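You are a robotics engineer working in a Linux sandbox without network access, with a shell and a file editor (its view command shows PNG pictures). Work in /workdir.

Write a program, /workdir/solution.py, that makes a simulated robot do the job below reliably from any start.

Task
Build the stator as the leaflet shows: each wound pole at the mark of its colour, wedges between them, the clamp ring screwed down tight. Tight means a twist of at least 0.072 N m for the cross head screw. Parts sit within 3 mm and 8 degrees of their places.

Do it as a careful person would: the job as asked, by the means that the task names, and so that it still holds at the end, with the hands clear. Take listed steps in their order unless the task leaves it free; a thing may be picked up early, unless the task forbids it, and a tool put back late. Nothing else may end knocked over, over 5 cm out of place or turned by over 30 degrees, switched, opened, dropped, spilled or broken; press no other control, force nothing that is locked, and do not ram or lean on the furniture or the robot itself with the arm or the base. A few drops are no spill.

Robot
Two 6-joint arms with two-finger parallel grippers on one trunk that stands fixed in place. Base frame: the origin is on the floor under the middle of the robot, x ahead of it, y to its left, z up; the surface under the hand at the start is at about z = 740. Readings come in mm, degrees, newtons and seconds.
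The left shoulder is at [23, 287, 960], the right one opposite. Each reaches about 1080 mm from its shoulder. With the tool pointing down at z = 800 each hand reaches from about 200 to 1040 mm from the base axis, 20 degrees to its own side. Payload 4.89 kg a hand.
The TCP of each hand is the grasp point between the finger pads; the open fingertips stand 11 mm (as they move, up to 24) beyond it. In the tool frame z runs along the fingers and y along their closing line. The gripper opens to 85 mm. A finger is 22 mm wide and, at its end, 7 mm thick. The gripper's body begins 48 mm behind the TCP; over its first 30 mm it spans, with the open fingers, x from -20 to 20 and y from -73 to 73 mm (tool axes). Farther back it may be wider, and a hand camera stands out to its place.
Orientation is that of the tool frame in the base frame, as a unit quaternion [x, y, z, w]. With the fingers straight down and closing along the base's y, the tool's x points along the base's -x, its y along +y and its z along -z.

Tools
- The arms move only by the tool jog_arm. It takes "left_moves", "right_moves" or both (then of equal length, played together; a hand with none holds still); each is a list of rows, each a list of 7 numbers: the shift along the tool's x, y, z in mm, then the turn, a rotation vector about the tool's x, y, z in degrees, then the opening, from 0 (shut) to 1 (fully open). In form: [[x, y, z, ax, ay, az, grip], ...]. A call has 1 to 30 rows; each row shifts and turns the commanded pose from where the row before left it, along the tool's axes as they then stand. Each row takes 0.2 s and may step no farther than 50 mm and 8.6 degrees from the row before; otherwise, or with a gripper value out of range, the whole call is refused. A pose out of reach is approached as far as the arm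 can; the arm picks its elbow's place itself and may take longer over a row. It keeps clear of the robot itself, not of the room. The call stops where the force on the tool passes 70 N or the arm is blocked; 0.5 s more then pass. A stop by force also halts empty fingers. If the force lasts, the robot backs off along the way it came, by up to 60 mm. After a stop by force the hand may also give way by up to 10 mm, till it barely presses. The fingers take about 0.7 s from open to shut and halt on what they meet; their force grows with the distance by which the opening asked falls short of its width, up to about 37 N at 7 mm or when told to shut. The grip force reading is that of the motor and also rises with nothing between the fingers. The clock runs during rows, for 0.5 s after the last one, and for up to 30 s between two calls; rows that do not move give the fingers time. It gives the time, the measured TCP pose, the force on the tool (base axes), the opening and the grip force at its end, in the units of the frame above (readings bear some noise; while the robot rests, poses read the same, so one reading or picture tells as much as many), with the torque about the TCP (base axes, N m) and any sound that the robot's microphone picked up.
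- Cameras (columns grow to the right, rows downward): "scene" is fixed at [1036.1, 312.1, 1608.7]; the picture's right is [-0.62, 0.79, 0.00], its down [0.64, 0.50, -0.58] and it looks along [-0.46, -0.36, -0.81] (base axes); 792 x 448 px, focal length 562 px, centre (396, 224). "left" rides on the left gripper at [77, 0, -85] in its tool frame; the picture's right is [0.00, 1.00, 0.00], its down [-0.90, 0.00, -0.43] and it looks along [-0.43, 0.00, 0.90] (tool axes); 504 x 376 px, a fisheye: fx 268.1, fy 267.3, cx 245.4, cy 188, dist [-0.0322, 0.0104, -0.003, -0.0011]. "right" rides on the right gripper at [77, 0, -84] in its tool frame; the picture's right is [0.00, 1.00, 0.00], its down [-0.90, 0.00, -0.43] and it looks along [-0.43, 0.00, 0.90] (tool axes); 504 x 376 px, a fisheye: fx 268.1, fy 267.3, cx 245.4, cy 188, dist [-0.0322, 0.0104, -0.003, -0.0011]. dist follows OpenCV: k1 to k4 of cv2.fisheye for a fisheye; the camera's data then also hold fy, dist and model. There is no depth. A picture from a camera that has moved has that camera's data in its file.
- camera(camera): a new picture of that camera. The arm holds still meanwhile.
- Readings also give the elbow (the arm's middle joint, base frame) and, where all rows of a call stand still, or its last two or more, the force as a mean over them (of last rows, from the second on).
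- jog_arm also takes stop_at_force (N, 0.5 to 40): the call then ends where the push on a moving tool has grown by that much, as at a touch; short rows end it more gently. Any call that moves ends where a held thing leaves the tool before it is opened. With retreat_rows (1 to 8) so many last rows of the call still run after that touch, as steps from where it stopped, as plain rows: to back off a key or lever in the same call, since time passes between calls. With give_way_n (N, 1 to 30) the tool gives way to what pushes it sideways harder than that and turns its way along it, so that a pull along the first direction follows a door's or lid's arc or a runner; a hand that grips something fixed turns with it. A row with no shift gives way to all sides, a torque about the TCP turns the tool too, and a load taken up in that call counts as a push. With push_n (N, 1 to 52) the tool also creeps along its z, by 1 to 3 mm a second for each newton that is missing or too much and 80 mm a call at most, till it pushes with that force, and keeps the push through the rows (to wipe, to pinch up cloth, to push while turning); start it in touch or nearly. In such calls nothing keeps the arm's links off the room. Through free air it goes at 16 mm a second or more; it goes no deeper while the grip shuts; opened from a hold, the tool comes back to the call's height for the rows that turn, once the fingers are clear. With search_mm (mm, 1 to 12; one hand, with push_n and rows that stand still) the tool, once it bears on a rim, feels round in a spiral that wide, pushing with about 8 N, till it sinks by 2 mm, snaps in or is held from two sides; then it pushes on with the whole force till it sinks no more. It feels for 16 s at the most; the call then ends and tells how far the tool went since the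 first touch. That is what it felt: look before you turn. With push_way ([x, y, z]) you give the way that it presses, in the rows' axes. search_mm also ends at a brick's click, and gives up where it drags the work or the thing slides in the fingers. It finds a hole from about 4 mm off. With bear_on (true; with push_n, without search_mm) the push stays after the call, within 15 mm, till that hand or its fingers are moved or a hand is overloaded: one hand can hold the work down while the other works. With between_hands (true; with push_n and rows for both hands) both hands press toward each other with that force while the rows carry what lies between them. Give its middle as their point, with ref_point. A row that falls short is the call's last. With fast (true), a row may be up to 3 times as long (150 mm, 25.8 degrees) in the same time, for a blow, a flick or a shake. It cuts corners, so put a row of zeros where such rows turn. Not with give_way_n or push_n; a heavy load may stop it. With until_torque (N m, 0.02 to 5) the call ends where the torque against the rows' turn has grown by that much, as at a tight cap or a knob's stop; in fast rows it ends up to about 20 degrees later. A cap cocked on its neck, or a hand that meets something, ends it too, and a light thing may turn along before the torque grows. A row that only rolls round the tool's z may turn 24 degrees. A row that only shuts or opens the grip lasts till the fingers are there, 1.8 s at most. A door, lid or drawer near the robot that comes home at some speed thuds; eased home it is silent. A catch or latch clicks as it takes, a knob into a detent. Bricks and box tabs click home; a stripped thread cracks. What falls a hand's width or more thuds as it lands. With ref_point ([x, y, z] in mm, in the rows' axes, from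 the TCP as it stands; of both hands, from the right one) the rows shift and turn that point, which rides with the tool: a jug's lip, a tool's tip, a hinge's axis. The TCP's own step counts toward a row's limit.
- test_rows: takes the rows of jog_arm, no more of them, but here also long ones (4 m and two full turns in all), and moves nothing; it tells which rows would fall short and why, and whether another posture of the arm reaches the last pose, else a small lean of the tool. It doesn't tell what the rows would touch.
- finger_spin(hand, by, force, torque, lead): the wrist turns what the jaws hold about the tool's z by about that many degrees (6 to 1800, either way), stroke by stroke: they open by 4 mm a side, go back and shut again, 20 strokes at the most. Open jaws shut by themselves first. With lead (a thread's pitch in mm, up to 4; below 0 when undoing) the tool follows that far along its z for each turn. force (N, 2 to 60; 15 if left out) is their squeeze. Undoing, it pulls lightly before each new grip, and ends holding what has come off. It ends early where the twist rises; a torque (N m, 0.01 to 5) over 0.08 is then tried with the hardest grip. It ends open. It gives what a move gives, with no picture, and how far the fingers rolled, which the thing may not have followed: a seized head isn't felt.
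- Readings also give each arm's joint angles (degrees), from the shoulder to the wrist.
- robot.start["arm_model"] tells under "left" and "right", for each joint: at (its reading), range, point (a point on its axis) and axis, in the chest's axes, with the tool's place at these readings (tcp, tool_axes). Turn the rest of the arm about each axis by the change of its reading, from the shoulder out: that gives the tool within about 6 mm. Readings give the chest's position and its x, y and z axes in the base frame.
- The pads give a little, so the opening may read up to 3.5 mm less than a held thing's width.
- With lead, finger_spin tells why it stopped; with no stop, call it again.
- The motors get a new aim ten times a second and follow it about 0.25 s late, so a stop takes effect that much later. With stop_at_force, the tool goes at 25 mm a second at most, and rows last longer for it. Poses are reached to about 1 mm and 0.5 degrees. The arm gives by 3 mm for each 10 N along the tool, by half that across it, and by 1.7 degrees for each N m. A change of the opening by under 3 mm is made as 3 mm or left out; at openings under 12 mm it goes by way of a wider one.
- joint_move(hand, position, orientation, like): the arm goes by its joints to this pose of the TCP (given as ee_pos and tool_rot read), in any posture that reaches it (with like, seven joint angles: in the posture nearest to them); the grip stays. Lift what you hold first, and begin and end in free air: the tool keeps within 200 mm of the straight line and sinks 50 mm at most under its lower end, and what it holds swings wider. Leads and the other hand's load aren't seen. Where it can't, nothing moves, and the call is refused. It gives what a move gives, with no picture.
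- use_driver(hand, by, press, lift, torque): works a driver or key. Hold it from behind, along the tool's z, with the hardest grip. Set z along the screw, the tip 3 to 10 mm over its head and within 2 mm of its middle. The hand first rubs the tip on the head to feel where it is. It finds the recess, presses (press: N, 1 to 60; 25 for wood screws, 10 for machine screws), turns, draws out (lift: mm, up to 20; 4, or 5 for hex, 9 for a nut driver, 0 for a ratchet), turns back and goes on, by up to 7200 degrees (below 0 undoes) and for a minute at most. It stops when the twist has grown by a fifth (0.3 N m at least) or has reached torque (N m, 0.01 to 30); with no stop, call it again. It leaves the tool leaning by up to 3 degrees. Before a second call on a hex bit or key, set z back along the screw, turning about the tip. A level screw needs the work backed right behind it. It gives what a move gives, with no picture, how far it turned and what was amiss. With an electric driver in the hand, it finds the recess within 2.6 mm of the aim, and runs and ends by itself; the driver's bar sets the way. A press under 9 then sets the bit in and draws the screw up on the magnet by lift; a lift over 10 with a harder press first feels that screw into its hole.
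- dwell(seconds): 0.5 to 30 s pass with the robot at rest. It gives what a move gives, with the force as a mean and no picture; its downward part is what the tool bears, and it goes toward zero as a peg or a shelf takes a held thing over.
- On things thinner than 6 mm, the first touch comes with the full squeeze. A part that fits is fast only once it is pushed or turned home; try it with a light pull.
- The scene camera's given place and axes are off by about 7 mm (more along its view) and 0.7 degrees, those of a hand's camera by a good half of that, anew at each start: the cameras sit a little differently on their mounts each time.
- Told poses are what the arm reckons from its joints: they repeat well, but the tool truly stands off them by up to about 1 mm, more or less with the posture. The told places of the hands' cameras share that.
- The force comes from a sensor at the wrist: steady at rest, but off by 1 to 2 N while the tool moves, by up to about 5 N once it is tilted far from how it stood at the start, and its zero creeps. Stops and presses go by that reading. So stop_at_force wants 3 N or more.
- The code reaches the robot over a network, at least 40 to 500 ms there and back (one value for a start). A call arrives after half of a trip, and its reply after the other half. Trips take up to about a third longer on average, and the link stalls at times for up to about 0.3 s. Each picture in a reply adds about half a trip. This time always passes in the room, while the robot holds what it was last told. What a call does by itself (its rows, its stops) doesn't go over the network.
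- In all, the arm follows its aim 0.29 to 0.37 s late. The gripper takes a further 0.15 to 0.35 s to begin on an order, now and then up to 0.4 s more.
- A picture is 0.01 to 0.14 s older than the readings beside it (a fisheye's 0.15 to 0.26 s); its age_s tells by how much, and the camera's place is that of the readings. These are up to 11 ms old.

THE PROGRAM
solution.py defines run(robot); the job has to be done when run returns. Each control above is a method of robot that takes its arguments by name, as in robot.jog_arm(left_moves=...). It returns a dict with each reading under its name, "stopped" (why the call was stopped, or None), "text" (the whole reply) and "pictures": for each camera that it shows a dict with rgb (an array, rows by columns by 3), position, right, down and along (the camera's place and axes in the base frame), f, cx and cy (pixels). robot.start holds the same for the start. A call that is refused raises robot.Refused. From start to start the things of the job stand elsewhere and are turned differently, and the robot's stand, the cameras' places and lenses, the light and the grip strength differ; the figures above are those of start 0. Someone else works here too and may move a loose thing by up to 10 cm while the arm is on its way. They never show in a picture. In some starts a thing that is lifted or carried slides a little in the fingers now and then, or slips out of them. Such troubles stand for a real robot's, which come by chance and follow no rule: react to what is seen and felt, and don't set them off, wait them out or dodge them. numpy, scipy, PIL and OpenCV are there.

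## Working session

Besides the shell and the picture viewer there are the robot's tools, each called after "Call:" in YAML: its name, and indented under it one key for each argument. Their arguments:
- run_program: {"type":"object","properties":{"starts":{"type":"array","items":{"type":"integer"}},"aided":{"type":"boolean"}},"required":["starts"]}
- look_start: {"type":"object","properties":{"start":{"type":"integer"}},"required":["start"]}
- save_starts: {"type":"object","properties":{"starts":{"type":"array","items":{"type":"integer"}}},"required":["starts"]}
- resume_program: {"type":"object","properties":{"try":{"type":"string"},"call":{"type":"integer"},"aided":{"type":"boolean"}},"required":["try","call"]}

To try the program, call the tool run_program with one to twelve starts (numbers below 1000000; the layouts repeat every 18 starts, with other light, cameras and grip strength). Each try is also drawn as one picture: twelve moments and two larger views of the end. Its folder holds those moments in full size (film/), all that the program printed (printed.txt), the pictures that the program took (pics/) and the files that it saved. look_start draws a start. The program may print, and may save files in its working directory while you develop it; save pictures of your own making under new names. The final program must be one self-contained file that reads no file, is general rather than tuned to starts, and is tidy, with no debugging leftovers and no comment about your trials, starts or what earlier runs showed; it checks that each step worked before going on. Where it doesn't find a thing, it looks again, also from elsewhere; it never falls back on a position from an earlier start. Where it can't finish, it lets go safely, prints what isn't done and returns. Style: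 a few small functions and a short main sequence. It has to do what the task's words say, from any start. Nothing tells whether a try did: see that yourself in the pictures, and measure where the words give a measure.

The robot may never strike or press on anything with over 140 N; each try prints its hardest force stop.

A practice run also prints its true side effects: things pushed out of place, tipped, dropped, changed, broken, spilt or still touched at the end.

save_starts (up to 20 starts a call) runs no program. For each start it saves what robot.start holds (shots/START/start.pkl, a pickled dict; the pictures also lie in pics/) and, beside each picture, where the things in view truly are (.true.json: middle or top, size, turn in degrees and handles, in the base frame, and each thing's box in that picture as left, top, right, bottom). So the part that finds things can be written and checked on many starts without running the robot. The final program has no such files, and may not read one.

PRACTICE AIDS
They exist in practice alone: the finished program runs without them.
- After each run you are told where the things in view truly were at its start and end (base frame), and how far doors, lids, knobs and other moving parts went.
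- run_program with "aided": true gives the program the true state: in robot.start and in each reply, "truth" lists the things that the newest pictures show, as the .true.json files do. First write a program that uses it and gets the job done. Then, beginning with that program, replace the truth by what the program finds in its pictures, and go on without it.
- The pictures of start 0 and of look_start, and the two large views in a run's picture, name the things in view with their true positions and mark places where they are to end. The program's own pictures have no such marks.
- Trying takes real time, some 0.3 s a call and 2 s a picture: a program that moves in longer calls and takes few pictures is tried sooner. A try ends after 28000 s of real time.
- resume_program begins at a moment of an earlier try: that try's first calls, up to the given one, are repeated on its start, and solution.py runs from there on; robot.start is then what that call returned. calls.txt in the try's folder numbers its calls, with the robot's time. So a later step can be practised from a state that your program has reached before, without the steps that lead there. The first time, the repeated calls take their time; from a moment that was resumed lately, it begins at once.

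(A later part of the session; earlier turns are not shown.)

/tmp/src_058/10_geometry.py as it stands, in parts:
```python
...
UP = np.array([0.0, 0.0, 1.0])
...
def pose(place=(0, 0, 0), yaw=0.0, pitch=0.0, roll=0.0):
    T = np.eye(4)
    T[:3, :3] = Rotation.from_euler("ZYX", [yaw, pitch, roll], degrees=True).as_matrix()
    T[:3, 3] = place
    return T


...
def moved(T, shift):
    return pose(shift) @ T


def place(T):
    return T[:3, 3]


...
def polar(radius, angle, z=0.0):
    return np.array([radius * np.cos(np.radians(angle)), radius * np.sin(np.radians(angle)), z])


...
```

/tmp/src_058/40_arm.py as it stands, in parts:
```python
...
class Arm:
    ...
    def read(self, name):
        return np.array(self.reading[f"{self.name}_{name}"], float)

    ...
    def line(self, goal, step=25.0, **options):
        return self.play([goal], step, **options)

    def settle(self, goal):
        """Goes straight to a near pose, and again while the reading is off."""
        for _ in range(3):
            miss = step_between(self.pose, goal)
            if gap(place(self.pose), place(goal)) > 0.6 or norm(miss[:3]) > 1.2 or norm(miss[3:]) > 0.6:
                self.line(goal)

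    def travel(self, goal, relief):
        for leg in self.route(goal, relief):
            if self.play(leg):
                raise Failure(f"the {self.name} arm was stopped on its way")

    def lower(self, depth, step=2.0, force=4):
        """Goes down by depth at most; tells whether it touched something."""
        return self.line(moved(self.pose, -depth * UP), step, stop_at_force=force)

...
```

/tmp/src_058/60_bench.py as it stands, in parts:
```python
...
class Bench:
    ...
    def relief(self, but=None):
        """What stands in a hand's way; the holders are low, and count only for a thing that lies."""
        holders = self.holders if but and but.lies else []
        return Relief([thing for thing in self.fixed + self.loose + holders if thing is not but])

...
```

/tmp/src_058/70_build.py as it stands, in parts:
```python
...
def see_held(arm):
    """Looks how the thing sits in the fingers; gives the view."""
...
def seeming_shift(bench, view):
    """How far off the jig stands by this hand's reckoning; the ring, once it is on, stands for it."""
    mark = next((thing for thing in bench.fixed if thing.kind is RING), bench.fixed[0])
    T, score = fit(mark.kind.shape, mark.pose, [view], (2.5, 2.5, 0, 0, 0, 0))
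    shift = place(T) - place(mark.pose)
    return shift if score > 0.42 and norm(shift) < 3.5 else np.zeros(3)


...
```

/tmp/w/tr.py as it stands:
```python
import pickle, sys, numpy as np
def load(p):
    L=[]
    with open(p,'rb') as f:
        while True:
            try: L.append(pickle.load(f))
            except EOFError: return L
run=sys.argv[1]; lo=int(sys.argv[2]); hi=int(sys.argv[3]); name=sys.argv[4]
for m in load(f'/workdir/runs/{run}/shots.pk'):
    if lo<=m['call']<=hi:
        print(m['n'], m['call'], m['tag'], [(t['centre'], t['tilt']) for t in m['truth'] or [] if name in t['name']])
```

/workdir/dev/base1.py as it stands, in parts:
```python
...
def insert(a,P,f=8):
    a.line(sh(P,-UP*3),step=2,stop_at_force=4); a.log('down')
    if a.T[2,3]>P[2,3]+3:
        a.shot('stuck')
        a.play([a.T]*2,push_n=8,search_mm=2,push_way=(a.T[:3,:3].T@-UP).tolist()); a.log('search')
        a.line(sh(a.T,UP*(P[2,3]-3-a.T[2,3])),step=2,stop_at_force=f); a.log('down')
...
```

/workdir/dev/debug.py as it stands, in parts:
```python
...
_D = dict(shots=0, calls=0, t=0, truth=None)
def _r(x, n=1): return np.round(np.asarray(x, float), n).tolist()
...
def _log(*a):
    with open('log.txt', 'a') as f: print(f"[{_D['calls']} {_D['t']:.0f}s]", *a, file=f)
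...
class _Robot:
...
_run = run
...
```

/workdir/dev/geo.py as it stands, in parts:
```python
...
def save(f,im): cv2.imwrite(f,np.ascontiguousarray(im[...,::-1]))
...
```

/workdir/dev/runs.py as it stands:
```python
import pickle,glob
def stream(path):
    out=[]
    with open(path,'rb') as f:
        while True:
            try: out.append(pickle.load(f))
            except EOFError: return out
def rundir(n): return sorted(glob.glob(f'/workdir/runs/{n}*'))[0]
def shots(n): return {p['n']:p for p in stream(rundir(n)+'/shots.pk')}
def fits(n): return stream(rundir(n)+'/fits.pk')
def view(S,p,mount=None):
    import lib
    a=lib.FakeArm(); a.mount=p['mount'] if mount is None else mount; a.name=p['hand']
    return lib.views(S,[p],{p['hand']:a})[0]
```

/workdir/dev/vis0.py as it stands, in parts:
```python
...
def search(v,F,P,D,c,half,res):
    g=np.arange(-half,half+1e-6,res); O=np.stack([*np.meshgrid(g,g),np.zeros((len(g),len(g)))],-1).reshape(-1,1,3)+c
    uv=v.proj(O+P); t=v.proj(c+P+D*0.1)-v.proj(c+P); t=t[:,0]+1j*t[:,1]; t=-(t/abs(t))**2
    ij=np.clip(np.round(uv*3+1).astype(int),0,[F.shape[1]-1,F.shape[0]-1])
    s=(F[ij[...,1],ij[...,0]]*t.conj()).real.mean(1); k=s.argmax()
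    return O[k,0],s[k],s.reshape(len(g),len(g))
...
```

```bash
cd /workdir; cat dev/src/40*; sed -n 100,160p dev/src/20*
```

```text
# ------------------------------------------------------------------ arms

UPPER_ARM, FOREARM = 425.0, 392.0
NEAREST, STRETCH = 130.0, 808.0  # how far these two links may be folded and stretched
OFFSET, KNUCKLE, HAND = 133.5, 100.0, 242.0  # the wrist's links: sideways, onward and out to the TCP


def pointing(yaw, tilt=0.0):
    """The tool at the origin, pointing down but for a tilt about its closing line."""
    return pose(yaw=yaw, pitch=180 - tilt)


def backed(T, distance):
    return T @ pose((0, 0, -distance))


def box_points(boxes, spacing):
    grids = [[np.linspace(a, b, int(np.ceil((b - a) / spacing)) + 1) for a, b in zip(*box)] for box in boxes]
    return np.array([point for grid in grids for point in product(*grid)])


BODY = box_points([[(-20, -73, -100), (20, 73, -48)], [(68, -14, -112), (96, 14, -84)],
                   [(-57, -20, -120), (-28, 20, -82)], [(-38, -38, -190), (38, 38, -98)]], 20)
BALL = np.array([polar(np.cos(dip), a, -np.sin(dip)) for dip in (0, 0.5, 1.0, 1.5) for a in range(0, 360, 30)])


@lru_cache(None)
def hand_points(width):
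    return np.vstack([box_points(hand_boxes(width)[:-1], 9), BODY])


class Relief:
    """How high things stand over the table, each grown by its margin."""
    CELL = 2.0

    def __init__(self, things):
        self.heights = np.full((700, 800), TABLE, np.float32)
        for margin in {thing.kind.margin for thing in things}:
            points = np.vstack([thing.points for thing in things if thing.kind.margin == margin])
            layer, size = np.zeros_like(self.heights), int(2 * margin / self.CELL) + 1
            np.maximum.at(layer, self.cells(points), points[:, 2])
            layer = cv2.dilate(layer, cv2.getStructuringElement(cv2.MORPH_ELLIPSE, (size, size)))
            self.heights = np.maximum(self.heights, layer + max(0, margin - 4))

    def cells(self, points):
        cells = np.round((points[:, :2] + (0, 800)) / self.CELL).astype(int)
        return tuple(np.clip(cells, 0, np.subtract(self.heights.shape, 1)).T)

    def clearance(self, points):
        return (points[:, 2] - self.heights[self.cells(points)]).min()


class Arm:
    """One arm. Its posture is: swing, radius, TCP height, and the wrist's pitch, side tilt and roll."""

    def __init__(self, robot, name):
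        self.robot, self.name, self.reading = robot, name, robot.start
        self.side = 1 if name == "right" else -1
        self.base = np.array([60, -420.0 * self.side, 960])
        self.mount = np.eye(4)  # where the camera truly sits, from where it is told to
        self.gains = np.ones(3)  # that undo the camera's colour cast
        self.opening = 85.0
        self.thing, self.held = None, None  # what it holds, and that thing's pose in the tool frame

    def read(self, name):
        return np.array(self.reading[f"{self.name}_{name}"], float)

    @property
    def pose(self):
        T = pose(self.read("ee_pos"))
        T[:3, :3] = Rotation.from_quat(self.read("tool_rot")).as_matrix()
        return T

    @property
    def width(self):
        return float(self.read("gripper_width"))

    def posture(self, T):
        """The postures for tool poses, and how far each stretches the arm."""
        wrist = T[..., :3, 3] - HAND * T[..., :3, 2] - self.base
        out = np.maximum(norm(wrist[..., :2], axis=-1), OFFSET + 0.5)
        swing = np.arctan2(wrist[..., 1], wrist[..., 0]) - np.arcsin(self.side * OFFSET / out)
        ahead, left = ((np.cos(a)[..., None] * T[..., 0, :3] + np.sin(a)[..., None] * T[..., 1, :3])
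                       for a in (swing, swing + np.pi / 2))
        pitch = np.arctan2(-ahead[..., 2], -T[..., 2, 2])
        radius = np.sqrt(out ** 2 - OFFSET ** 2) - KNUCKLE * np.cos(pitch)
        angles = np.degrees([swing, pitch, np.arcsin(left[..., 2]), np.arctan2(-left[..., 0], left[..., 1])])
        posture = np.stack([angles[0], radius, T[..., 2, 3], *angles[1:]], -1)
        return posture, np.hypot(radius, wrist[..., 2] + KNUCKLE * np.sin(pitch))

    def tool_at(self, posture):
        swing, radius, height, pitch, tilt, roll = posture
        wrist = (radius + KNUCKLE * np.cos(np.radians(pitch)), self.side * OFFSET, 0)
        T = pose(self.base, swing) @ pose(wrist, 0, pitch, tilt) @ pose(yaw=roll) @ pointing(0) @ pose((0, 0, HAND))
        T[2, 3] = height
        return T

    def reaches(self, T, spare=0):
        posture, stretch = self.posture(T)
        radius, roll, down = posture[..., 1], posture[..., 5], -T[..., 2, 2]
        return (stretch < STRETCH - spare) & (radius > NEAREST) & (abs(roll) < 171 - spare) & (down > 0.55)

    def points(self, T, width):
        """Points on the hand, the wrist and the forearm."""
        (swing, radius, _, pitch, _, _), stretch = self.posture(T)
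        wrist = place(backed(T, HAND))
        knuckle = wrist - KNUCKLE * pose(yaw=swing, pitch=pitch)[:3, 0]
        forearm = self.base + polar(radius, swing, knuckle[2] - self.base[2])
        bend = np.arccos(min(1, (stretch ** 2 + FOREARM ** 2 - UPPER_ARM ** 2) / (2 * FOREARM * stretch)))
        rise = bend - np.arctan2(knuckle[2] - self.base[2], radius)
        to_elbow = polar(-np.cos(rise), swing, np.sin(rise))
        balls = [wrist, knuckle, (knuckle + forearm) / 2, forearm, forearm + 70 * to_elbow, forearm + 140 * to_elbow]
        return np.vstack([apply(T, hand_points(round(width)))] + [centre + 48 * BALL for centre in balls])

    def clearance(self, T, relief, width):
        return relief.clearance(self.points(T, width))

    def sweep(self, a, b):
        """Tool poses from posture a to posture b, each within a row's step of the one before."""
        count = 1
        while norm(b - a) > 0.01:
            poses = [self.tool_at(a + (b - a) * k / count) for k in range(count + 1)]
            steps = np.array([step_between(A, B) for A, B in zip(poses, poses[1:])])
            excess = max(norm(steps[:, :3], axis=1).max() / 42, norm(steps[:, 3:], axis=1).max() / 8)
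            if excess <= 1:
                return poses[1:]
            count = int(count * excess) + 1
        return []

    def route(self, goal, relief):
        """Legs that lead up, over and down to the goal; only its ends may be nearer to things, or more stretched."""
        def clearance(T):
            return relief.clearance(np.vstack([self.points(T, self.width), apply(T, load)]))

        def limits(T):
            return min(clearance(T), 8) - 1, max(self.posture(T)[1] + 1, STRETCH + 4)

        load = apply(self.held, self.thing.kind.shape.points) if self.thing else np.zeros((0, 3))
        start, end = (self.posture(T)[0] for T in (self.pose, goal))
        (low, high), bounds = sorted((start[2], end[2])), [limits(self.pose), (8, STRETCH + 4), limits(goal)]
        for rise, pull in sorted(product((0, 25, 60, 110, 170, 230, 290), (0, 20, 40, 100, 180, 260)), key=sum):
            height, radius = max(low + rise, min(high, 930)), max(start[1] - pull, end[1] - pull, NEAREST)
            stops = [start, *(np.r_[p[0], min(p[1], radius), max(p[2], height), p[3:]] for p in (start, end)), end]
            legs = [self.sweep(a, b) for a, b in zip(stops, stops[1:])]
            if all(self.posture(T)[1] < stretch and clearance(T) >= room
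                   for leg, (room, stretch) in zip(legs, bounds) for T in leg):
                return legs
        raise Failure(f"the {self.name} arm has no clear way")

    def jog(self, rows, **options):
        try:
            self.reading = self.robot.jog_arm(**{f"{self.name}_moves": rows}, **options)
        except self.robot.Refused as refusal:
            raise Failure(f"a move was refused: {refusal}") from refusal
        if self.thing and (self.width < 3 or "left the tool" in (self.reading["stopped"] or "")):
            kind, self.thing = self.thing.kind, None
            self.play([self.pose] * 5)
            if self.width > 3:  # it still hangs by a corner
                self.lower(self.pose[2, 3] - TABLE)
                self.release(kind.slack)
            raise Failure(f"the {kind.name} slipped out of the fingers")
        return bool(self.reading["stopped"])

    def play(self, poses, step=45.0, **options):
        """Takes the tool straight from pose to pose; tells whether something stopped it."""
        rows = []
        for A, B in zip([self.pose, *poses], poses):
            way = step_between(A, B)
            count = int(max(norm(way[:3]) / step, norm(way[3:]) / 8.4)) + 1
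            stops = nudges(np.outer(np.linspace(0, 1, count + 1), way))
            rows += [[*step_between(a, b).tolist(), self.opening / 85] for a, b in zip(stops, stops[1:])]
        for first in range(0, len(rows), 30):
            if self.jog(rows[first:first + 30], **options):
                return True
        return False

    def line(self, goal, step=25.0, **options):
        return self.play([goal], step, **options)

    def settle(self, goal):
        """Goes straight to a near pose, and again while the reading is off."""
        for _ in range(3):
            miss = step_between(self.pose, goal)
            if gap(place(self.pose), place(goal)) > 0.6 or norm(miss[:3]) > 1.2 or norm(miss[3:]) > 0.6:
                self.line(goal)

    def travel(self, goal, relief):
        for leg in self.route(goal, relief):
            if self.play(leg):
                raise Failure(f"the {self.name} arm was stopped on its way")

    def lower(self, depth, step=2.0, force=4):
        """Goes down by depth at most; tells whether it touched something."""
        return self.line(moved(self.pose, -depth * UP), step, stop_at_force=force)

    def feel_down(self):
        """Feels round for the opening that the held thing has missed, and pushes it down that."""
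        self.jog([[0.0] * 7] * 3, push_n=10, search_mm=3, push_way=(-self.pose[2, :3]).tolist())

    def fingers(self, opening):
        if opening:
            self.thing = None
        if opening != self.opening:
            self.opening = float(opening)
            self.play([self.pose])

    def release(self, slack):
        self.fingers(self.width + slack)
        self.line(moved(self.pose, 25 * UP))
        self.line(backed(self.pose, 25))

    def look(self):
        return View(self.robot.camera(camera=self.name)["pictures"][self.name], self)



def jig_shape():
    shape = Shape(5).paint(circle(BORE, sides=72), RIM).paint(rectangle(-92, 92, 92), 8)
    slot = [(51, -14.5), (51, -4.5), (58.6, -7.1), (58.6, 7.1), (51, 4.5), (51, 14.5)]
    shape.paint(np.vstack([turned(slot, a) for a in range(0, 360, 60)]), RIM)
    for colour, angles in POLE_ANGLES.items():
        for a in angles:
            shape.paint(circle(3.8, polar(62.7, a), 10), RIM, colour)
            shape.paint(turned(rectangle(74, 89, 9.2), a), 8, colour)
    for a in LUG_ANGLES:
        shape.paint(circle(8.4, polar(LUG_RADIUS, a), 12), RIM)
        shape.paint(circle(2.3, polar(LUG_RADIUS, a), 8), RIM)
    shape.boxes = np.array([[(-x, -y, 9), (x, y, RIM - 1)] for x, y in ((62, 25), (47, 47), (25, 62))])
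    return shape


def disc_shape():
    shape = Shape(6).prism(circle(48.5, sides=48), 0, 2, "grey").prism(circle(20.3), 2, 18, "grey")
    return shape.paint(circle(17), 18)


def pole_shape(colour):
    shape = Shape(3.5).prism(rectangle(-5.6, 5.6, 7.2), 44.5, 57, colour, True)
    shape.prism(rectangle(-9.4, -7.5, 15.6), 2, 43.2, colour).prism(rectangle(7.8, 9.5, 15.6), 2, 43.2, colour)
    for y in (-15.5, 15.5):
        shape.edge(np.array([-7.5, y, 4.2]), np.array([7.8, y, 4.2]), unit(np.array([0, y, 0])), -UP)
    shape.boxes = np.vstack([shape.boxes, [[(-9.1, -15, 5), (9.2, 15, 42.2)]]])
    shape.prism(rectangle(-14.5, -9.4, 11.7), 8, 38, "grey", True)
    return shape.prism([(9.5, -4.4), (17.2, -6.6), (17.2, 6.6), (9.5, 4.4)], 8, 38, "grey", True)


def wedge_shape():
    outline = np.array([(-6.8, 2.2), (-6.8, -2.2), (7, -10.1), (7, 10.1)])
    shape = Shape(2.5).prism(outline, 4, 55, "green", ends=(None, True))
    return shape.prism(0.8 * outline, 0, 4, taper=1.25, ends=(True, None))


def ring_shape():
    shape = Shape(6).prism(circle(67.3, sides=60), 0, 10, "grey").prism(circle(54, sides=48)[::-1], 0, 10, "grey")
    for a in LUG_ANGLES:
        shape.paint(circle(8.5, polar(LUG_RADIUS, a), 16), 5.5, "grey")
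        shape.paint(circle(3.2, polar(LUG_RADIUS, a), 10), 5.5)
    return shape


def screw_shape(bare=False):
    """A screw; only on the bare table does the colour of its sides set it off."""
    shape = Shape(1.5).prism(circle(4.25, sides=16), 13, 17.7, hides=not bare)
    shape.prism(circle(2.4, sides=16), 0.2, 13, ends=(True, None))
    if not bare:
        return shape.spot([(0, 0, 18)], UP, "steel")
    for a in range(0, 360, 30):
        sides = [polar(radius, a, z) for radius, z in ((2, 3), (2, 9), (3.9, 13.6), (3.9, 15.3), (3.9, 17))]
        shape.spot(sides, polar(1, a), "grey").spot([polar(2, a, 17.7)], UP, "grey")
    return shape


def driver_shape():
    shape = Shape(4).prism(circle(2.75, sides=16), 3, 98, ends=(False, None))
    shape.prism(circle(12.2), 103, 125.7, "red", ends=(False, False))
```

```bash
cd /workdir; cat > /tmp/w/scr.py <<'E'
import pickle, glob, re, sys, numpy as np
def load(p):
    L=[]
    with open(p,'rb') as f:
        while True:
            try: L.append(pickle.load(f))
            except EOFError: return L
for d in sorted(glob.glob('/workdir/runs/0[45]*')):
    try: lines=open(d+'/log.txt').read().split('\n')
    except: continue
    if int(d.split('/')[-1][:3])<int(sys.argv[1]): continue
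    out=[]
    for i,l in enumerate(lines):
        if 'see_held screw' in l:
            seq=lines[i:i+22]
            sh=re.search(r'seeming_shift.*?(\d\.\d\d)->(\d\.\d\d) d \[([-\d.]+), ([-\d.]+)',seq[1])
            h=re.search(r'(\d\.\d\d)->(\d\.\d\d) d \[([-\d.]+), ([-\d.]+)',l)
            tr=re.search(r'true cross hea d\[([-\d.]+), ([-\d.]+), ([-\d.]+)\].*tilt (\d+)',l)
            mv=[s for s in seq if ' mv ' in s]
            k=next((k for k,s in enumerate(mv) if 'lower' in s),None)
            if k is None or not sh: continue
            P=lambda s:[float(x) for x in re.search(r'\[(-?\d+\.\d), (-?\d+\.\d), (-?\d+\.\d)\] F',s).groups()]
            F=re.search(r'F (\[.*?\])',mv[k]).group(1)
            dz=P(mv[k])[2]-P(mv[k-1])[2]+18
            res=next((s for s in seq if 'SEAT' in s or 'FAILURE' in s or ('see_held' in s and s is not l)),'')
            res=re.sub(r'^\[.*?\] ','',res)[:60].replace('SEAT screw','')
            print(d[-14:].replace('start',''),f'held {h.group(2)} err',tr and tr.groups(),f'shift {sh.group(2)} {sh.group(3)},{sh.group(4)} dz {dz:.1f} F{F}',res)
E
python3 /tmp/w/scr.py 54 | sed "s/'//g" | cut -c1-170
```

```text
/054_8106 held 0.30 err (1.0, -2.3, -0.4, 0) shift 0.70 1.8,1.2 dz 8.0 F[-0.8, 0.9, 0.3] FIT see_held/see_held screw pic [48] 0.21->0.36 d [-1.8, 0.4
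/054_8106 held 0.36 err (0.4, -0.6, -0.5, 0) shift 0.73 1.2,0.5 dz 8.6 F[-1.0, 0.8, 0.8] FIT see_held/see_held screw pic [49] 0.25->0.38 d [0.0, -0.5
/054_8106 held 0.38 err (0.2, -0.5, 0.1, 0) shift 0.72 1.4,0.5 dz 8.4 F[-0.5, 0.0, 2.0] FIT see_held/see_held screw pic [50] 0.35->0.39 d [-0.1, 0.3
/054_8106 held 0.39 err (0.3, -0.5, 0.1, 0) shift 0.69 1.3,0.6 dz -0.3 F[-3.6, -1.0, -2.0]  ([-0.3, -0.8, 0.0], 0, [785.0, 803.0])
/054_8106 held 0.41 err (0.1, -1.6, -0.3, 5) shift 0.67 1.4,1.1 dz 0.3 F[-3.2, 0.2, 2.2]  ([-0.1, -0.5, 0.0], 0, [785.0, 803.0])
/054_8106 held 0.42 err None shift 0.62 1.5,0.6 dz 0.0 F[-0.6, 0.9, 2.4]  False
/054_8110 held 0.25 err (-0.8, -0.3, -0.2, 5) shift 0.61 0.2,-1.1 dz 0.4 F[1.3, 2.0, 1.5]  ([-0.8, 0.5, 0.0], 0, [785.0, 803.0])
/054_8110 held 0.31 err (-0.6, 1.7, -0.3, 2) shift 0.70 0.4,-0.9 dz 0.4 F[-0.4, -0.5, 1.0]  ([-0.7, 0.7, 0.0], 0, [785.0, 803.0])
/054_8110 held 0.27 err None shift 0.61 0.9,-1.5 dz 9.0 F[0.1, 0.1, 1.0] FIT see_held/see_held screw pic [47] 0.24->0.25 d [-0.1, -0.
/054_8110 held 0.25 err None shift 0.58 0.4,-1.1 dz 8.7 F[0.1, -0.5, 1.4] FIT see_held/see_held screw pic [48] 0.22->0.24 d [-0.5, -0.
/054_8110 held 0.24 err None shift 0.59 0.6,-1.3 dz 0.1 F[2.2, 2.9, 0.8]  False
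/054_8113 held 0.35 err (-1.5, 0.9, -0.2, 5) shift 0.64 -0.3,-1.2 dz -0.2 F[-0.3, 0.1, 1.0]  ([-1.3, 0.1, 0.0], 0, [785.0, 803.0])
/054_8113 held 0.30 err (-0.8, -1.4, 0.1, 5) shift 0.60 -0.4,-0.6 dz -0.8 F[0.3, 6.5, -1.5]  ([-1.1, 0.2, 0.0], 0, [785.0, 803.0])
/054_8113 held 0.32 err None shift 0.72 -0.2,-1.7 dz -0.1 F[-0.8, 0.3, 1.0]  False
/054_8114 held 0.42 err (-0.3, -1.1, -0.5, 4) shift 0.76 0.9,-0.2 dz -0.6 F[0.5, -0.2, 0.9]  ([0.9, -1.3, 0.0], 0, [785.0, 803.0])
/054_8114 held 0.43 err (-0.8, -0.9, 0.3, 4) shift 0.72 2.1,0.3 dz -0.2 F[0.9, -1.0, 0.0]  ([1.0, -1.2, 0.0], 0, [785.0, 803.0])
/054_8114 held 0.51 err None shift 0.69 0.5,0.6 dz 0.8 F[0.6, 0.0, 0.9]  False
/055_8108 held 0.42 err None shift 0.67 -0.5,1.0 dz -0.2 F[0.6, 0.8, 0.5]  False
/055_8108 held 0.38 err (-0.7, -1.5, -0.4, 2) shift 0.58 0.4,-0.2 dz 0.6 F[1.1, 3.0, 0.6]  ([-0.3, -0.0, 0.0], 0, [785.0, 803.0])
/055_8108 held 0.47 err (-1.0, -1.4, -0.6, 1) shift 0.65 0.7,0.6 dz -0.1 F[0.6, 0.9, 0.7]  ([-0.4, -0.4, 0.0], 0, [785.0, 803.0])
/056_8105 held 0.33 err (-1.4, -0.7, 0.1, 3) shift 0.72 0.8,-0.9 dz -0.1 F[0.0, 0.2, 1.5]  ([-0.3, -1.3, 0.0], 0, [785.0, 803.0])
/056_8105 held 0.33 err (-1.2, -1.1, -0.2, 3) shift 0.71 0.9,-0.2 dz 0.1 F[-0.6, 0.8, 1.5]  ([-0.1, -1.2, 0.0], 0, [785.0, 803.0])
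/056_8105 held 0.31 err (-0.9, -1.2, 0.4, 6) shift 0.58 -0.1,-0.7 dz -1.1 F[0.6, 0.4, 0.9]  ([0.2, -1.5, 0.0], 0, [785.0, 803.0])
/056_8108 held 0.36 err (-0.3, -0.0, -0.7, 1) shift 0.57 1.6,-0.7 dz 2.4 F[0.0, 0.6, 0.8]  ([-0.2, -0.8, 0.0], 0, [785.0, 803.0])
/056_8108 held 0.34 err (-1.0, 0.1, -0.8, 3) shift 0.59 -0.1,0.2 dz 2.9 F[0.3, 0.3, 0.4]  ([-0.6, -0.5, 0.0], 0, [785.0, 803.0])
/056_8108 held 0.48 err None shift 0.65 0.4,-0.5 dz -0.7 F[0.8, 1.0, 0.9]  False
/056_9000 held 0.53 err (0.4, 0.4, -0.1, 2) shift 0.73 0.4,1.3 dz 1.4 F[-0.7, -0.5, -0.8]  ([0.4, 0.2, 0.1], 0, [785.0, 803.0])
/056_9000 held 0.57 err (0.5, 0.4, -0.0, 2) shift 0.62 0.5,0.6 dz 0.0 F[-0.3, 0.3, -0.5]  ([0.5, 0.3, 0.1], 0, [785.0, 803.0])
/056_9000 held 0.50 err None shift 0.64 0.2,1.0 dz 0.3 F[-0.1, 0.1, 0.1]  False
/056_9009 held 0.32 err (1.3, 0.1, -0.5, 2) shift 0.67 0.4,-0.1 dz 2.3 F[-1.4, -0.2, 0.6]  ([-0.5, 0.6, 0.0], 0, [785.0, 803.0])
/056_9009 held 0.50 err (-0.7, -0.6, 0.2, 3) shift 0.64 0.4,-0.1 dz -0.1 F[0.0, 0.3, 1.1]  ([-0.5, -0.0, 0.0], 0, [785.0, 803.0])
/056_9009 held 0.43 err None shift 0.59 0.1,-0.4 dz 1.2 F[0.8, 0.0, 1.0]  False
/056_9011 held 0.47 err None shift 0.72 -0.9,2.1 dz -0.2 F[0.7, -0.2, 0.0]  False
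/056_9011 held 0.47 err (0.2, 2.9, -0.1, 3) shift 0.66 -0.1,-0.6 dz 8.8 F[-0.2, 0.6, 0.4] FIT see_held/see_held screw pic [77] 0.33->0.47 d [0.1, -0.6
/056_9011 held 0.47 err (-0.1, 3.0, -0.1, 3) shift 0.63 -0.7,-2.1 dz 0.2 F[0.4, 1.0, 0.6]  ([-0.1, -0.5, 0.0], 0, [785.0, 803.0])
/056_9011 held 0.41 err (0.0, 1.4, 0.0, 1) shift 0.61 0.0,-0.2 dz -0.8 F[1.1, 0.4, -0.3]  ([0.2, 0.8, 0.0], 0, [785.0, 803.0])
/056_9015 held 0.43 err (0.6, -0.4, 0.2, 3) shift 0.68 0.1,0.2 dz -0.1 F[-0.1, 1.7, 1.4]  ([0.3, 0.0, 0.0], 0, [785.0, 803.0])
/056_9015 held 0.52 err (1.1, -1.1, -0.3, 1) shift 0.60 0.3,0.0 dz 0.5 F[0.3, 0.1, 1.8]  ([0.4, 0.2, 0.0], 0, [785.0, 803.0])
/056_9015 held 0.42 err None shift 0.60 -0.3,0.3 dz 0.8 F[-0.2, -0.3, 1.9]  False
058_10009 held 0.43 err (0.1, 0.4, -0.5, 1) shift 0.62 -1.1,-0.3 dz -0.3 F[0.5, 0.0, 0.1]  ([0.2, 0.8, 0.0], 0, [785.0, 803.0])
058_10009 held 0.47 err (0.3, 0.5, -0.4, 4) shift 0.59 -1.0,-0.7 dz -0.4 F[0.5, 0.3, 0.2]  ([0.0, 0.8, 0.0], 0, [785.0, 803.0])
058_10009 held 0.50 err None shift 0.65 -0.3,-0.8 dz -1.1 F[-0.1, 2.5, 1.0]  False
058_10010 held 0.38 err (-1.5, 0.7, -0.7, 2) shift 0.63 0.0,0.8 dz 0.3 F[-0.3, -0.5, 0.8]  ([-0.7, 1.0, 0.0], 0, [785.0, 803.0])
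058_10010 held 0.43 err (-1.7, 0.4, 0.6, 1) shift 0.71 -0.6,0.8 dz 0.3 F[0.7, -0.6, 0.5]  ([-0.9, 0.3, 0.0], 0, [785.0, 803.0])
058_10010 held 0.48 err None shift 0.60 -0.1,0.7 dz -0.1 F[1.0, -0.2, 0.6]  False
058_10012 held 0.34 err (0.8, 0.4, -0.6, 4) shift 0.63 -1.0,1.0 dz -0.3 F[1.2, -1.1, 0.3]  ([-0.4, 0.2, 0.0], 0, [785.0, 803.0])
058_10012 held 0.47 err None shift 0.59 -0.7,0.0 dz 1.0 F[0.0, -0.8, 1.2]  False
058_10012 held 0.42 err (0.8, -0.5, -0.2, 5) shift 0.75 -0.7,-0.1 dz 8.6 F[0.9, -0.3, 1.6] FIT see_held/see_held screw pic [61] 0.35->0.43 d [0.6, -0.1
058_10012 held 0.43 err (1.1, -0.7, -0.3, 4) shift 0.66 -1.5,-0.7 dz 0.2 F[0.5, -0.4, 0.7]  ([-0.3, 0.2, 0.0], 0, [785.0, 803.0])
058_10015 held 0.29 err (-1.2, 0.6, -0.5, 2) shift 0.60 0.4,-1.8 dz 2.4 F[1.7, 2.9, 1.5]  ([-7.1, 1.8, 3.0], 80, [790.0, 803.0])
058_10015 held 0.32 err (-1.8, 1.1, -0.6, 2) shift 0.61 1.3,-1.9 dz 1.2 F[2.1, 3.8, -0.3]  ([-0.0, 2.0, 0.0], 0, [785.0, 803.0])
058_10015 held 0.28 err None shift 0.54 0.7,-2.2 dz 0.5 F[1.5, 5.2, -3.9]  False
058_10020 held 0.30 err (1.0, 0.7, -0.0, 3) shift 0.63 1.2,-2.9 dz 9.2 F[0.8, -0.1, 1.1] FIT see_held/see_held screw pic [57] 0.19->0.28 d [0.6, -0.6
058_10020 held 0.28 err (1.2, 1.0, -0.0, 3) shift 0.58 1.2,-1.0 dz -0.2 F[-3.6, -1.7, -0.7]  ([-0.4, -0.5, 0.0], 0, [785.0, 803.0])
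058_10020 held 0.30 err (-1.2, 1.6, 0.0, 1) shift 0.58 2.1,-2.7 dz -0.4 F[0.2, 0.3, 0.0]  ([-0.3, -0.4, 0.0], 0, [785.0, 803.0])
058_10020 held 0.30 err None shift 0.53 2.2,-3.3 dz 0.6 F[-1.2, 0.1, 0.7] FAILURE the screw does not sit in its place
058_10024 held 0.50 err (-2.4, 1.6, -0.1, 4) shift 0.59 0.6,-1.7 dz 0.2 F[0.0, 0.4, 0.2]  ([-1.2, -1.0, 0.0], 0, [785.0, 803.0])
058_10024 held 0.47 err (-2.3, 2.1, 0.1, 1) shift 0.63 1.0,-1.4 dz 0.0 F[-0.6, -0.5, 1.7]  ([-1.3, -1.0, 0.0], 0, [785.0, 803.0])
058_10024 held 0.44 err None shift 0.65 0.7,-1.9 dz 0.0 F[0.0, -0.1, 0.2]  False
058_10025 held 0.42 err None shift 0.71 -1.9,-0.8 dz 0.5 F[0.6, -0.3, -1.2]  False
058_10025 held 0.32 err (2.1, 0.2, -0.2, 7) shift 0.60 -1.9,-2.0 dz 8.4 F[-0.4, -0.4, -0.5] FIT see_held/see_held screw pic [80] 0.31->0.34 d [-0.5, 0.2
058_10025 held 0.34 err (2.4, 0.9, 0.3, 6) shift 0.61 -1.9,-0.4 dz 2.1 F[-1.7, -0.3, 0.5]  ([-0.6, 0.6, 0.1], 0, [785.0, 803.0])
058_10025 held 0.47 err (1.6, 0.6, 0.2, 1) shift 0.61 -1.1,-0.3 dz 1.1 F[-1.5, -0.5, 2.8] FAILURE the screw slipped out of the fingers
```

```bash
cd /workdir; python3 /tmp/w/tr.py 058_start10020 455 560 'cross head screw' | cut -c1-200; tail -5 runs/058_start10020/printed.txt | cut -c1-300; ls runs/058_start10020/film
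```

```text
61 461 see_held/see_held [([594.0, -77.0, 794.0], 0), ([660.0, -191.0, 794.0], 0)]
62 474 take_breath/survey [([594.0, -77.0, 794.0], 0), ([660.0, -191.0, 794.0], 0)]
63 476 take_breath/survey [([594.0, -77.0, 794.0], 0), ([660.0, -191.0, 794.0], 0)]
64 478 take_breath/survey [([594.0, -77.0, 794.0], 0), ([660.0, -191.0, 794.0], 0)]
65 481 take_breath/survey [([594.0, -77.0, 794.0], 0), ([660.0, -191.0, 794.0], 0)]
66 483 take_breath/survey [([594.0, -77.0, 794.0], 0), ([660.0, -191.0, 794.0], 0)]
67 485 take_breath/survey [([594.0, -77.0, 794.0], 0), ([660.0, -191.0, 794.0], 0)]
68 489 examine/views_round [([594.0, -77.0, 794.0], 0), ([660.0, -191.0, 794.0], 0)]
69 492 examine/views_round [([594.0, -77.0, 794.0], 0), ([660.0, -191.0, 794.0], 0)]
70 495 examine/views_round [([594.0, -77.0, 794.0], 0), ([660.0, -191.0, 794.0], 0)]
71 500 examine/views_round [([594.0, -77.0, 794.0], 0), ([660.0, -191.0, 794.0], 0)]
72 503 examine/views_round [([594.0, -77.0, 794.0], 0), ([660.0, -191.0, 794.0], 0)]
73 506 examine/views_round [([594.0, -77.0, 794.0], 0), ([660.0, -191.0, 794.0], 0)]
74 511 examine/views_round [([594.0, -77.0, 794.0], 0), ([660.0, -191.0, 794.0], 0)]
75 514 examine/views_round [([594.0, -77.0, 794.0], 0), ([660.0, -191.0, 794.0], 0)]
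76 517 examine/views_round [([594.0, -77.0, 794.0], 0), ([660.0, -191.0, 794.0], 0)]
77 522 examine/views_round [([594.0, -77.0, 794.0], 0), ([660.0, -191.0, 794.0], 0)]
78 525 examine/views_round [([594.0, -77.0, 794.0], 0), ([660.0, -191.0, 794.0], 0)]
79 528 examine/views_round [([594.0, -77.0, 794.0], 0), ([660.0, -191.0, 794.0], 0)]
80 533 examine/views_round [([594.0, -77.0, 794.0], 0), ([660.0, -191.0, 794.0], 0)]
81 536 examine/views_round [([594.0, -77.0, 794.0], 0), ([660.0, -191.0, 794.0], 0)]
82 539 examine/views_round [([594.0, -77.0, 794.0], 0), ([660.0, -191.0, 794.0], 0)]
83 544 examine/views_round [([594.0, -77.0, 794.0], 0), ([660.0, -191.0, 794.0], 0)]
84 547 examine/views_round [([594.0, -77.0, 794.0], 0), ([660.0, -191.0, 794.0], 0)]
85 550 examine/views_round [([594.0, -77.0, 794.0], 0), ([660.0, -191.0, 794.0], 0)]
86 554 take_breath/survey [([594.0, -77.0, 794.0], 0), ([660.0, -191.0, 794.0], 0)]
87 556 take_breath/survey [([594.0, -77.0, 794.0], 0), ([660.0, -191.0, 794.0], 0)]
88 558 take_breath/survey [([594.0, -77.0, 794.0], 0), ([660.0, -191.0, 794.0], 0)]
Looking again: a screw was not found.
Looking again: a screw was not found.
Looking again: a screw was not found.
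Looking again: a screw was not found.
Stopped, as too many tries failed. Not done: screw (1 to put in), screw (3 to tighten).
00_0s.png
01_116s.png
02_298s.png
03_580s.png
04_986s.png
05_1500s.png
06_2048s.png
07_3102s.png
08_3627s.png
09_4236s.png
10_5206s.png
11_5779s.png
```

View /workdir/runs/058_start10020/film.png

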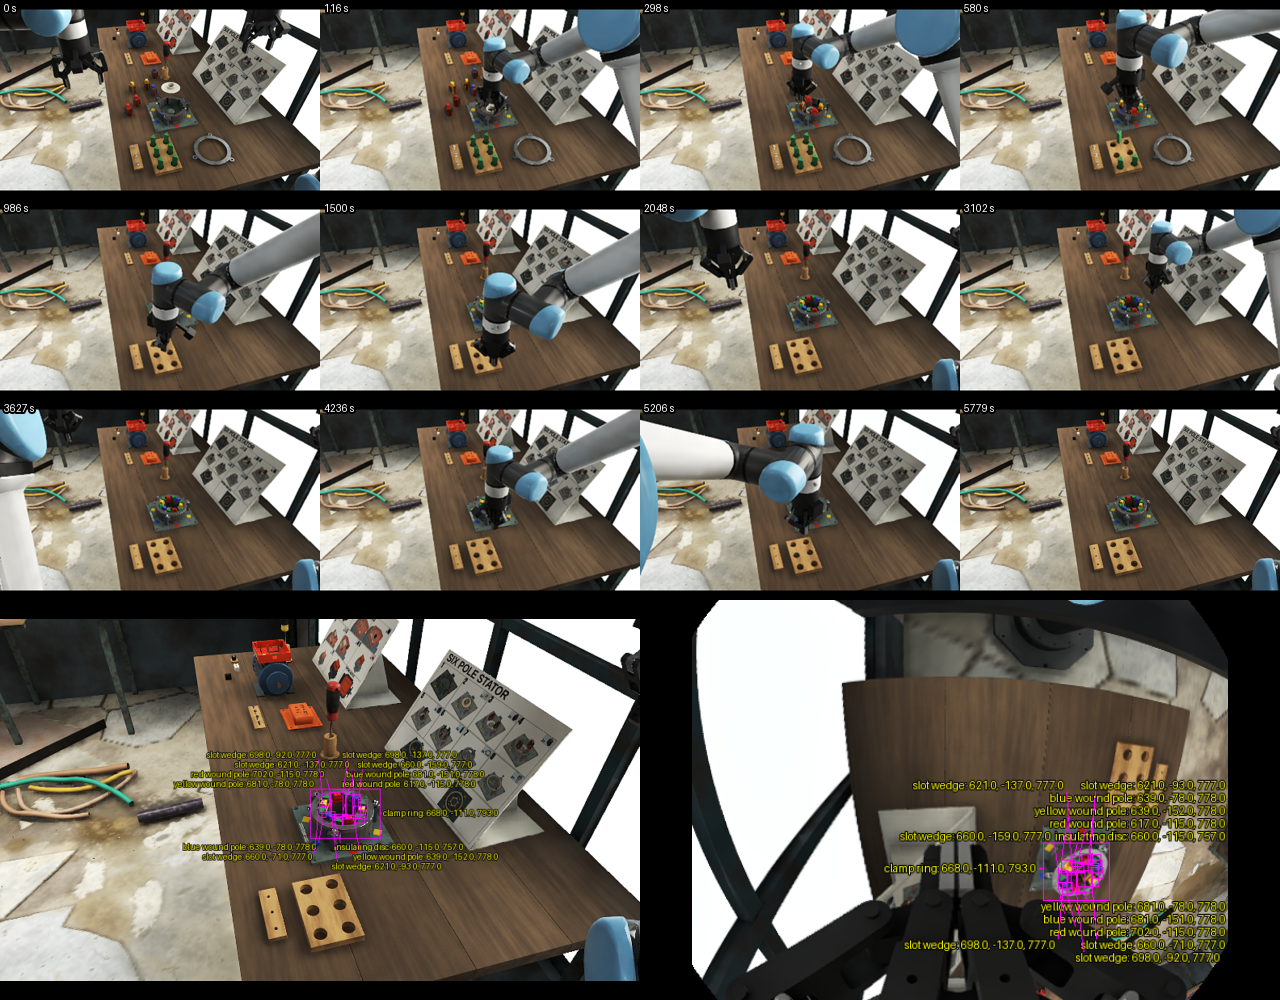

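```bash
cd /workdir; cat > /tmp/w/zoom.py <<'E'
import sys; sys.path.insert(0,'/workdir/dev')
import runs, numpy as np, cv2
from PIL import Image, ImageDraw
run=sys.argv[1]; P=np.array(eval(sys.argv[2]),float); half=float(sys.argv[3])
S=runs.shots(run); ims=[]
for n in sys.argv[4:]:
    p=S[int(n)]
    R=np.array([p['right'],p['down'],p['along']]); q=R@(P-np.array(p['position']))
    r=np.hypot(q[0],q[1]); th=np.arctan2(r,q[2]); u=p['cx']+p['f']*th*q[0]/r; v=p['cy']+p['f']*th*q[1]/r
    h=max(12,half*p['f']/np.linalg.norm(q))
    im=Image.fromarray(p['rgb']).crop((int(u-h),int(v-h),int(u+h),int(v+h))).resize((320,320),Image.BICUBIC)
    ImageDraw.Draw(im).text((3,3),n,fill='yellow'); ims.append(im)
cols=4; W=Image.new('RGB',(320*cols,320*((len(ims)+cols-1)//cols)))
for n,i in enumerate(ims): W.paste(i,((n%cols)*320,(n//cols)*320))
W.save('/tmp/m.png')
E
grep -E 'FALLEN' runs/058_start10020/log.txt | sed -n 2,16p | cut -c1-170; python3 /tmp/w/zoom.py 058_start10020 "(726,-77,790)" 60 61 62 63 65 66 67 68 69
```

```text
[495 882s] FALLEN screw pics [68, 69, 70] guess [493.0, 5.0, 753.0] 0.14 [499.0, 9.5, 749.0] head 0.0 tilt 0.0  2s
[506 904s] FALLEN screw pics [71, 72, 73] guess [493.0, -45.0, 753.0] 0.11 [502.5, -44.1, 743.8] head 20.0 tilt 80.0  2s
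[517 927s] FALLEN screw pics [74, 75, 76] guess [444.0, 2.0, 753.0] 0.12 [451.0, -0.4, 743.8] head -165.0 tilt 80.0  2s
[528 948s] FALLEN screw pics [77, 78, 79] guess [443.0, -44.0, 753.0] 0.12 [449.5, -41.9, 749.0] head 0.0 tilt 0.0  2s
[539 971s] FALLEN screw pics [80, 81, 82] guess [407.0, 5.0, 753.0] 0.11 [401.5, 13.2, 749.0] head 0.0 tilt 0.0  2s
[550 992s] FALLEN screw pics [83, 84, 85] guess [407.0, -43.0, 753.0] 0.11 [410.8, -36.3, 743.8] head -41.0 tilt 80.0  2s
[575 1041s] FALLEN screw pics [92, 93, 94] guess [493.0, 5.0, 753.0] 0.15 [499.1, 9.2, 749.0] head 0.0 tilt 0.0  2s
[586 1062s] FALLEN screw pics [95, 96, 97] guess [444.0, -46.0, 753.0] 0.13 [449.4, -42.4, 749.0] head 0.0 tilt 0.0  2s
[597 1085s] FALLEN screw pics [98, 99, 100] guess [444.0, 5.0, 753.0] 0.12 [450.6, -0.3, 743.8] head -167.0 tilt 80.0  2s
[608 1106s] FALLEN screw pics [101, 102, 103] guess [504.0, -47.0, 753.0] 0.11 [496.3, -46.1, 743.8] head -64.0 tilt 80.0  2s
[619 1130s] FALLEN screw pics [104, 105, 106] guess [394.0, 4.0, 753.0] 0.13 [381.3, 7.7, 749.0] head 0.0 tilt 0.0  2s
[630 1150s] FALLEN screw pics [107, 108, 109] guess [407.0, -43.0, 753.0] 0.11 [401.2, -42.9, 749.0] head 0.0 tilt 0.0  2s
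[656 1197s] FALLEN screw pics [116, 117, 118] guess [666.0, -284.0, 749.0] 0.04 [665.6, -282.9, 743.8] head 116.0 tilt 80.0  2s
[665 1216s] FALLEN screw pics [119, 120, 121] guess [884.0, -280.0, 749.0] 0.05 [882.6, -280.3, 743.8] head 139.0 tilt 80.0  2s
[675 1235s] FALLEN screw pics [122, 123, 124] guess [505.0, -47.0, 753.0] 0.11 [497.3, -45.9, 743.8] head -58.0 tilt 80.0  2s
```

View /tmp/m.png

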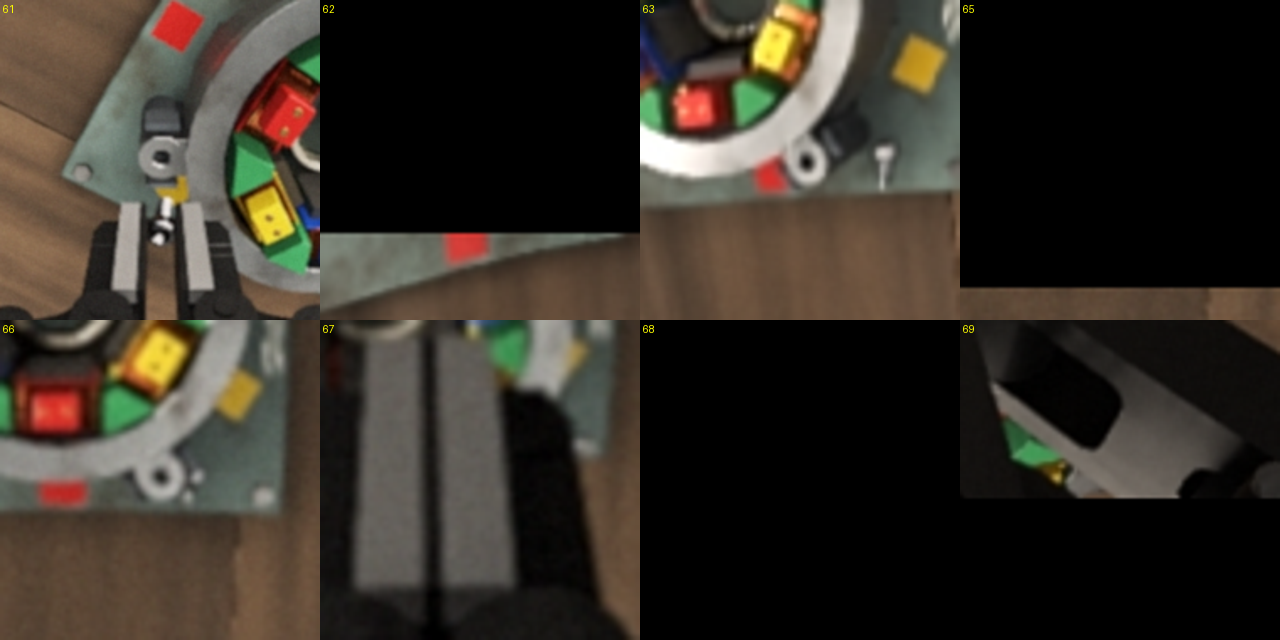

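```bash
cd /workdir; cat dev/build.sh; cat /tmp/w/exp8.py; cat > /tmp/w/exp9.py <<'E'

def _scr(arm):
    c = place(arm.pose @ arm.held)
    t = min([t for t in _D['truth'] or [] if t['name'] == 'cross head screw'], key=lambda t: norm(t['centre'] - c), default=None)
    return t and (t['centre'], t['foot_top_z'], t['tilt'], t['yaw'])
def _F(arm): return _r(arm.read('contact_force')), _r(arm.read('torque'), 2), _r(place(arm.pose)), arm.width
def set_in(bench, arm, goal, descent):
    arm.travel(moved(goal, descent.entry * UP) @ inv(arm.held), bench.relief(but=arm.thing))
    for offset in [polar(3, 0), polar(3, 90), polar(3, 180), polar(3, 270), polar(2, 0), polar(2, 90), polar(2, 180), polar(2, 270), polar(1, 45), polar(1, 225), 0 * UP]:
        view = see_held(arm)
        shift = seeming_shift(bench, view)
        put = moved(goal, offset + shift) @ inv(arm.held)
        arm.line(moved(put, (descent.bite + 4) * UP))
        arm.settle(moved(put, (descent.bite + 4) * UP))
        _log('X offset', _r(offset), 'before', _scr(arm), _F(arm))
        arm.lower(descent.bite + 4 + 3)
        dz = arm.pose[2, 3] - put[2, 3]
        _log('X   down', _r(dz), _scr(arm), _F(arm))
        if dz < 4:
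            here = arm.pose
            for d in ((2, 0, 0), (-2, 0, 0), (0, 2, 0), (0, -2, 0), (0, 0, 0), (0, 0, 2)):
                arm.line(moved(here, np.array(d, float))); _log('X     wiggle', d, _scr(arm), _F(arm))
        st = arm.line(moved(arm.pose, 6 * UP), 1, stop_at_force=8)
        _log('X   pull', st, _scr(arm), _F(arm))
        if st: break
        arm.line(moved(arm.pose, (put[2, 3] + descent.entry - arm.pose[2, 3]) * UP), 10)
    raise SystemExit
def run(robot):
    try: _run(_Robot(robot))
    except SystemExit: pass
E
dev/build.sh 058_start10015/state404.pkl /tmp/w/exp9.py
```

```text
#!/bin/bash
# build.sh [final | STATEFILE [EXPERIMENT]]
cd /workdir/dev
cat src/*.py > /workdir/solution.py
if [ "$1" != final ]; then
  if [ -n "$1" ]; then sed "s#^_RESUME = None#_RESUME = '$(realpath /workdir/runs/$1)'#" debug.py >> /workdir/solution.py; else cat debug.py >> /workdir/solution.py; fi
  [ -n "$2" ] && cat "$2" >> /workdir/solution.py
fi
python3 -c "import sys; sys.path.insert(0,'/workdir'); sys.dont_write_bytecode=True; import solution; print('ok')"

# takes the driver by its cap twice: once as if it slid in the lift, once as if it slid on the way
_take = take; _check = check_driver; _lift = lift
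def take(thing, plan):
    _D['did'] = n = _D.get('did', 0) + 1
    if n > 2 or thing.lies: return _take(thing, plan)
    arm = plan.arm; goal = moved(thing.pose @ plan.grasp.before, 33 * UP)
    arm.line(backed(goal, 25)); arm.line(goal, 3); arm.fingers(0); _log('NOTE EXP width', arm.width)
    arm.thing = thing; arm.held = inv(plan.grasp.after)
    if n == 1:
        arm.reading = dict(arm.reading); arm.reading[arm.name + '_gripper_width'] = 32
        if not lift(arm, 47):
            arm.fingers(plan.grasp.width + thing.kind.play); arm.line(backed(arm.pose, 50)); raise Failure('no hold')
    else:
        arm.line(moved(arm.pose, 80 * UP)); _D['skip'] = 1
def check_driver(arm):
    if _D.pop('skip', 0): return
    _check(arm)
_sw = sits_well
def sits_well(arm):
    return _sys._getframe(1).f_code.co_name == 'use_driver' and _D['did'] == 2 or _sw(arm)
_t2 = turn_screw
def turn_screw(*a):
    _t2(*a); _D['ns'] = _D.get('ns', 0) + 1
    if _D['ns'] > 1: raise KeyboardInterrupt
_run2 = run
def run(robot):
    try: _run2(robot)
    except KeyboardInterrupt: pass
ok
```

Call:
resume_program:
  try: "058_start10015"
  call: 404
  aided: true

```text
start 10015: the program ran to its end; ended at 819 s after 95 calls; force stops 0; side effects: st screw is still touched; picture: runs/059_start10015/film.png
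truly, at the start (base frame, mm): insulating disc middle [698.0, 54.0, 749.0], turned -167.0 degrees; red wound pole middle [815.0, -69.0, 768.0], turned -75.0 degrees; yellow wound pole middle [885.0, -75.0, 768.0], turned -20.0 degrees; blue wound pole middle [991.0, -68.0, 768.0], turned -65.0 degrees; red wound pole middle [816.0, 12.0, 768.0], turned -84.0 degrees; yellow wound pole middle [875.0, 52.0, 768.0], turned -62.0 degrees; blue wound pole middle [992.0, -9.0, 768.0], turned -28.0 degrees; slot wedge middle [500.0, 6.0, 771.0], turned -90.0 degrees; slot wedge middle [450.0, 6.0, 771.0], turned -90.0 degrees; slot wedge middle [400.0, 6.0, 771.0], turned -90.0 degrees; slot wedge middle [500.0, -44.0, 771.0], turned -90.0 degrees; slot wedge middle [450.0, -44.0, 771.0], turned -90.0 degrees; slot wedge middle [400.0, -44.0, 771.0], turned -90.0 degrees; clamp ring middle [428.0, -199.0, 745.0], turned -111.0 degrees; cross head screw middle [506.0, 75.0, 753.0], turned -180.0 degrees; cross head screw middle [470.0, 75.0, 753.0], turned -180.0 degrees
truly, at the end (base frame, mm): insulating disc middle [660.0, -115.0, 757.0], turned -166.0 degrees; red wound pole middle [618.0, -115.0, 778.0], turned -180.0 degrees; yellow wound pole middle [682.0, -78.0, 778.0], turned 60.0 degrees; blue wound pole middle [639.0, -78.0, 778.0], turned 120.0 degrees; red wound pole middle [702.0, -115.0, 778.0], turned 0.0 degrees; yellow wound pole middle [639.0, -152.0, 778.0], turned -120.0 degrees; blue wound pole middle [681.0, -151.0, 778.0], turned -60.0 degrees; slot wedge middle [661.0, -159.0, 777.0], turned -90.0 degrees; slot wedge middle [622.0, -93.0, 777.0], turned 150.0 degrees; slot wedge middle [660.0, -71.0, 777.0], turned 90.0 degrees; slot wedge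 middle [698.0, -136.0, 777.0], turned -31.0 degrees; slot wedge middle [622.0, -137.0, 777.0], turned -150.0 degrees; slot wedge middle [699.0, -93.0, 777.0], turned 30.0 degrees; clamp ring middle [667.0, -110.0, 793.0], turned -60.0 degrees; cross head screw middle [659.0, -192.0, 827.0], turned 147.0 degrees; cross head screw middle [470.0, 75.0, 753.0], turned -180.0 degrees
```

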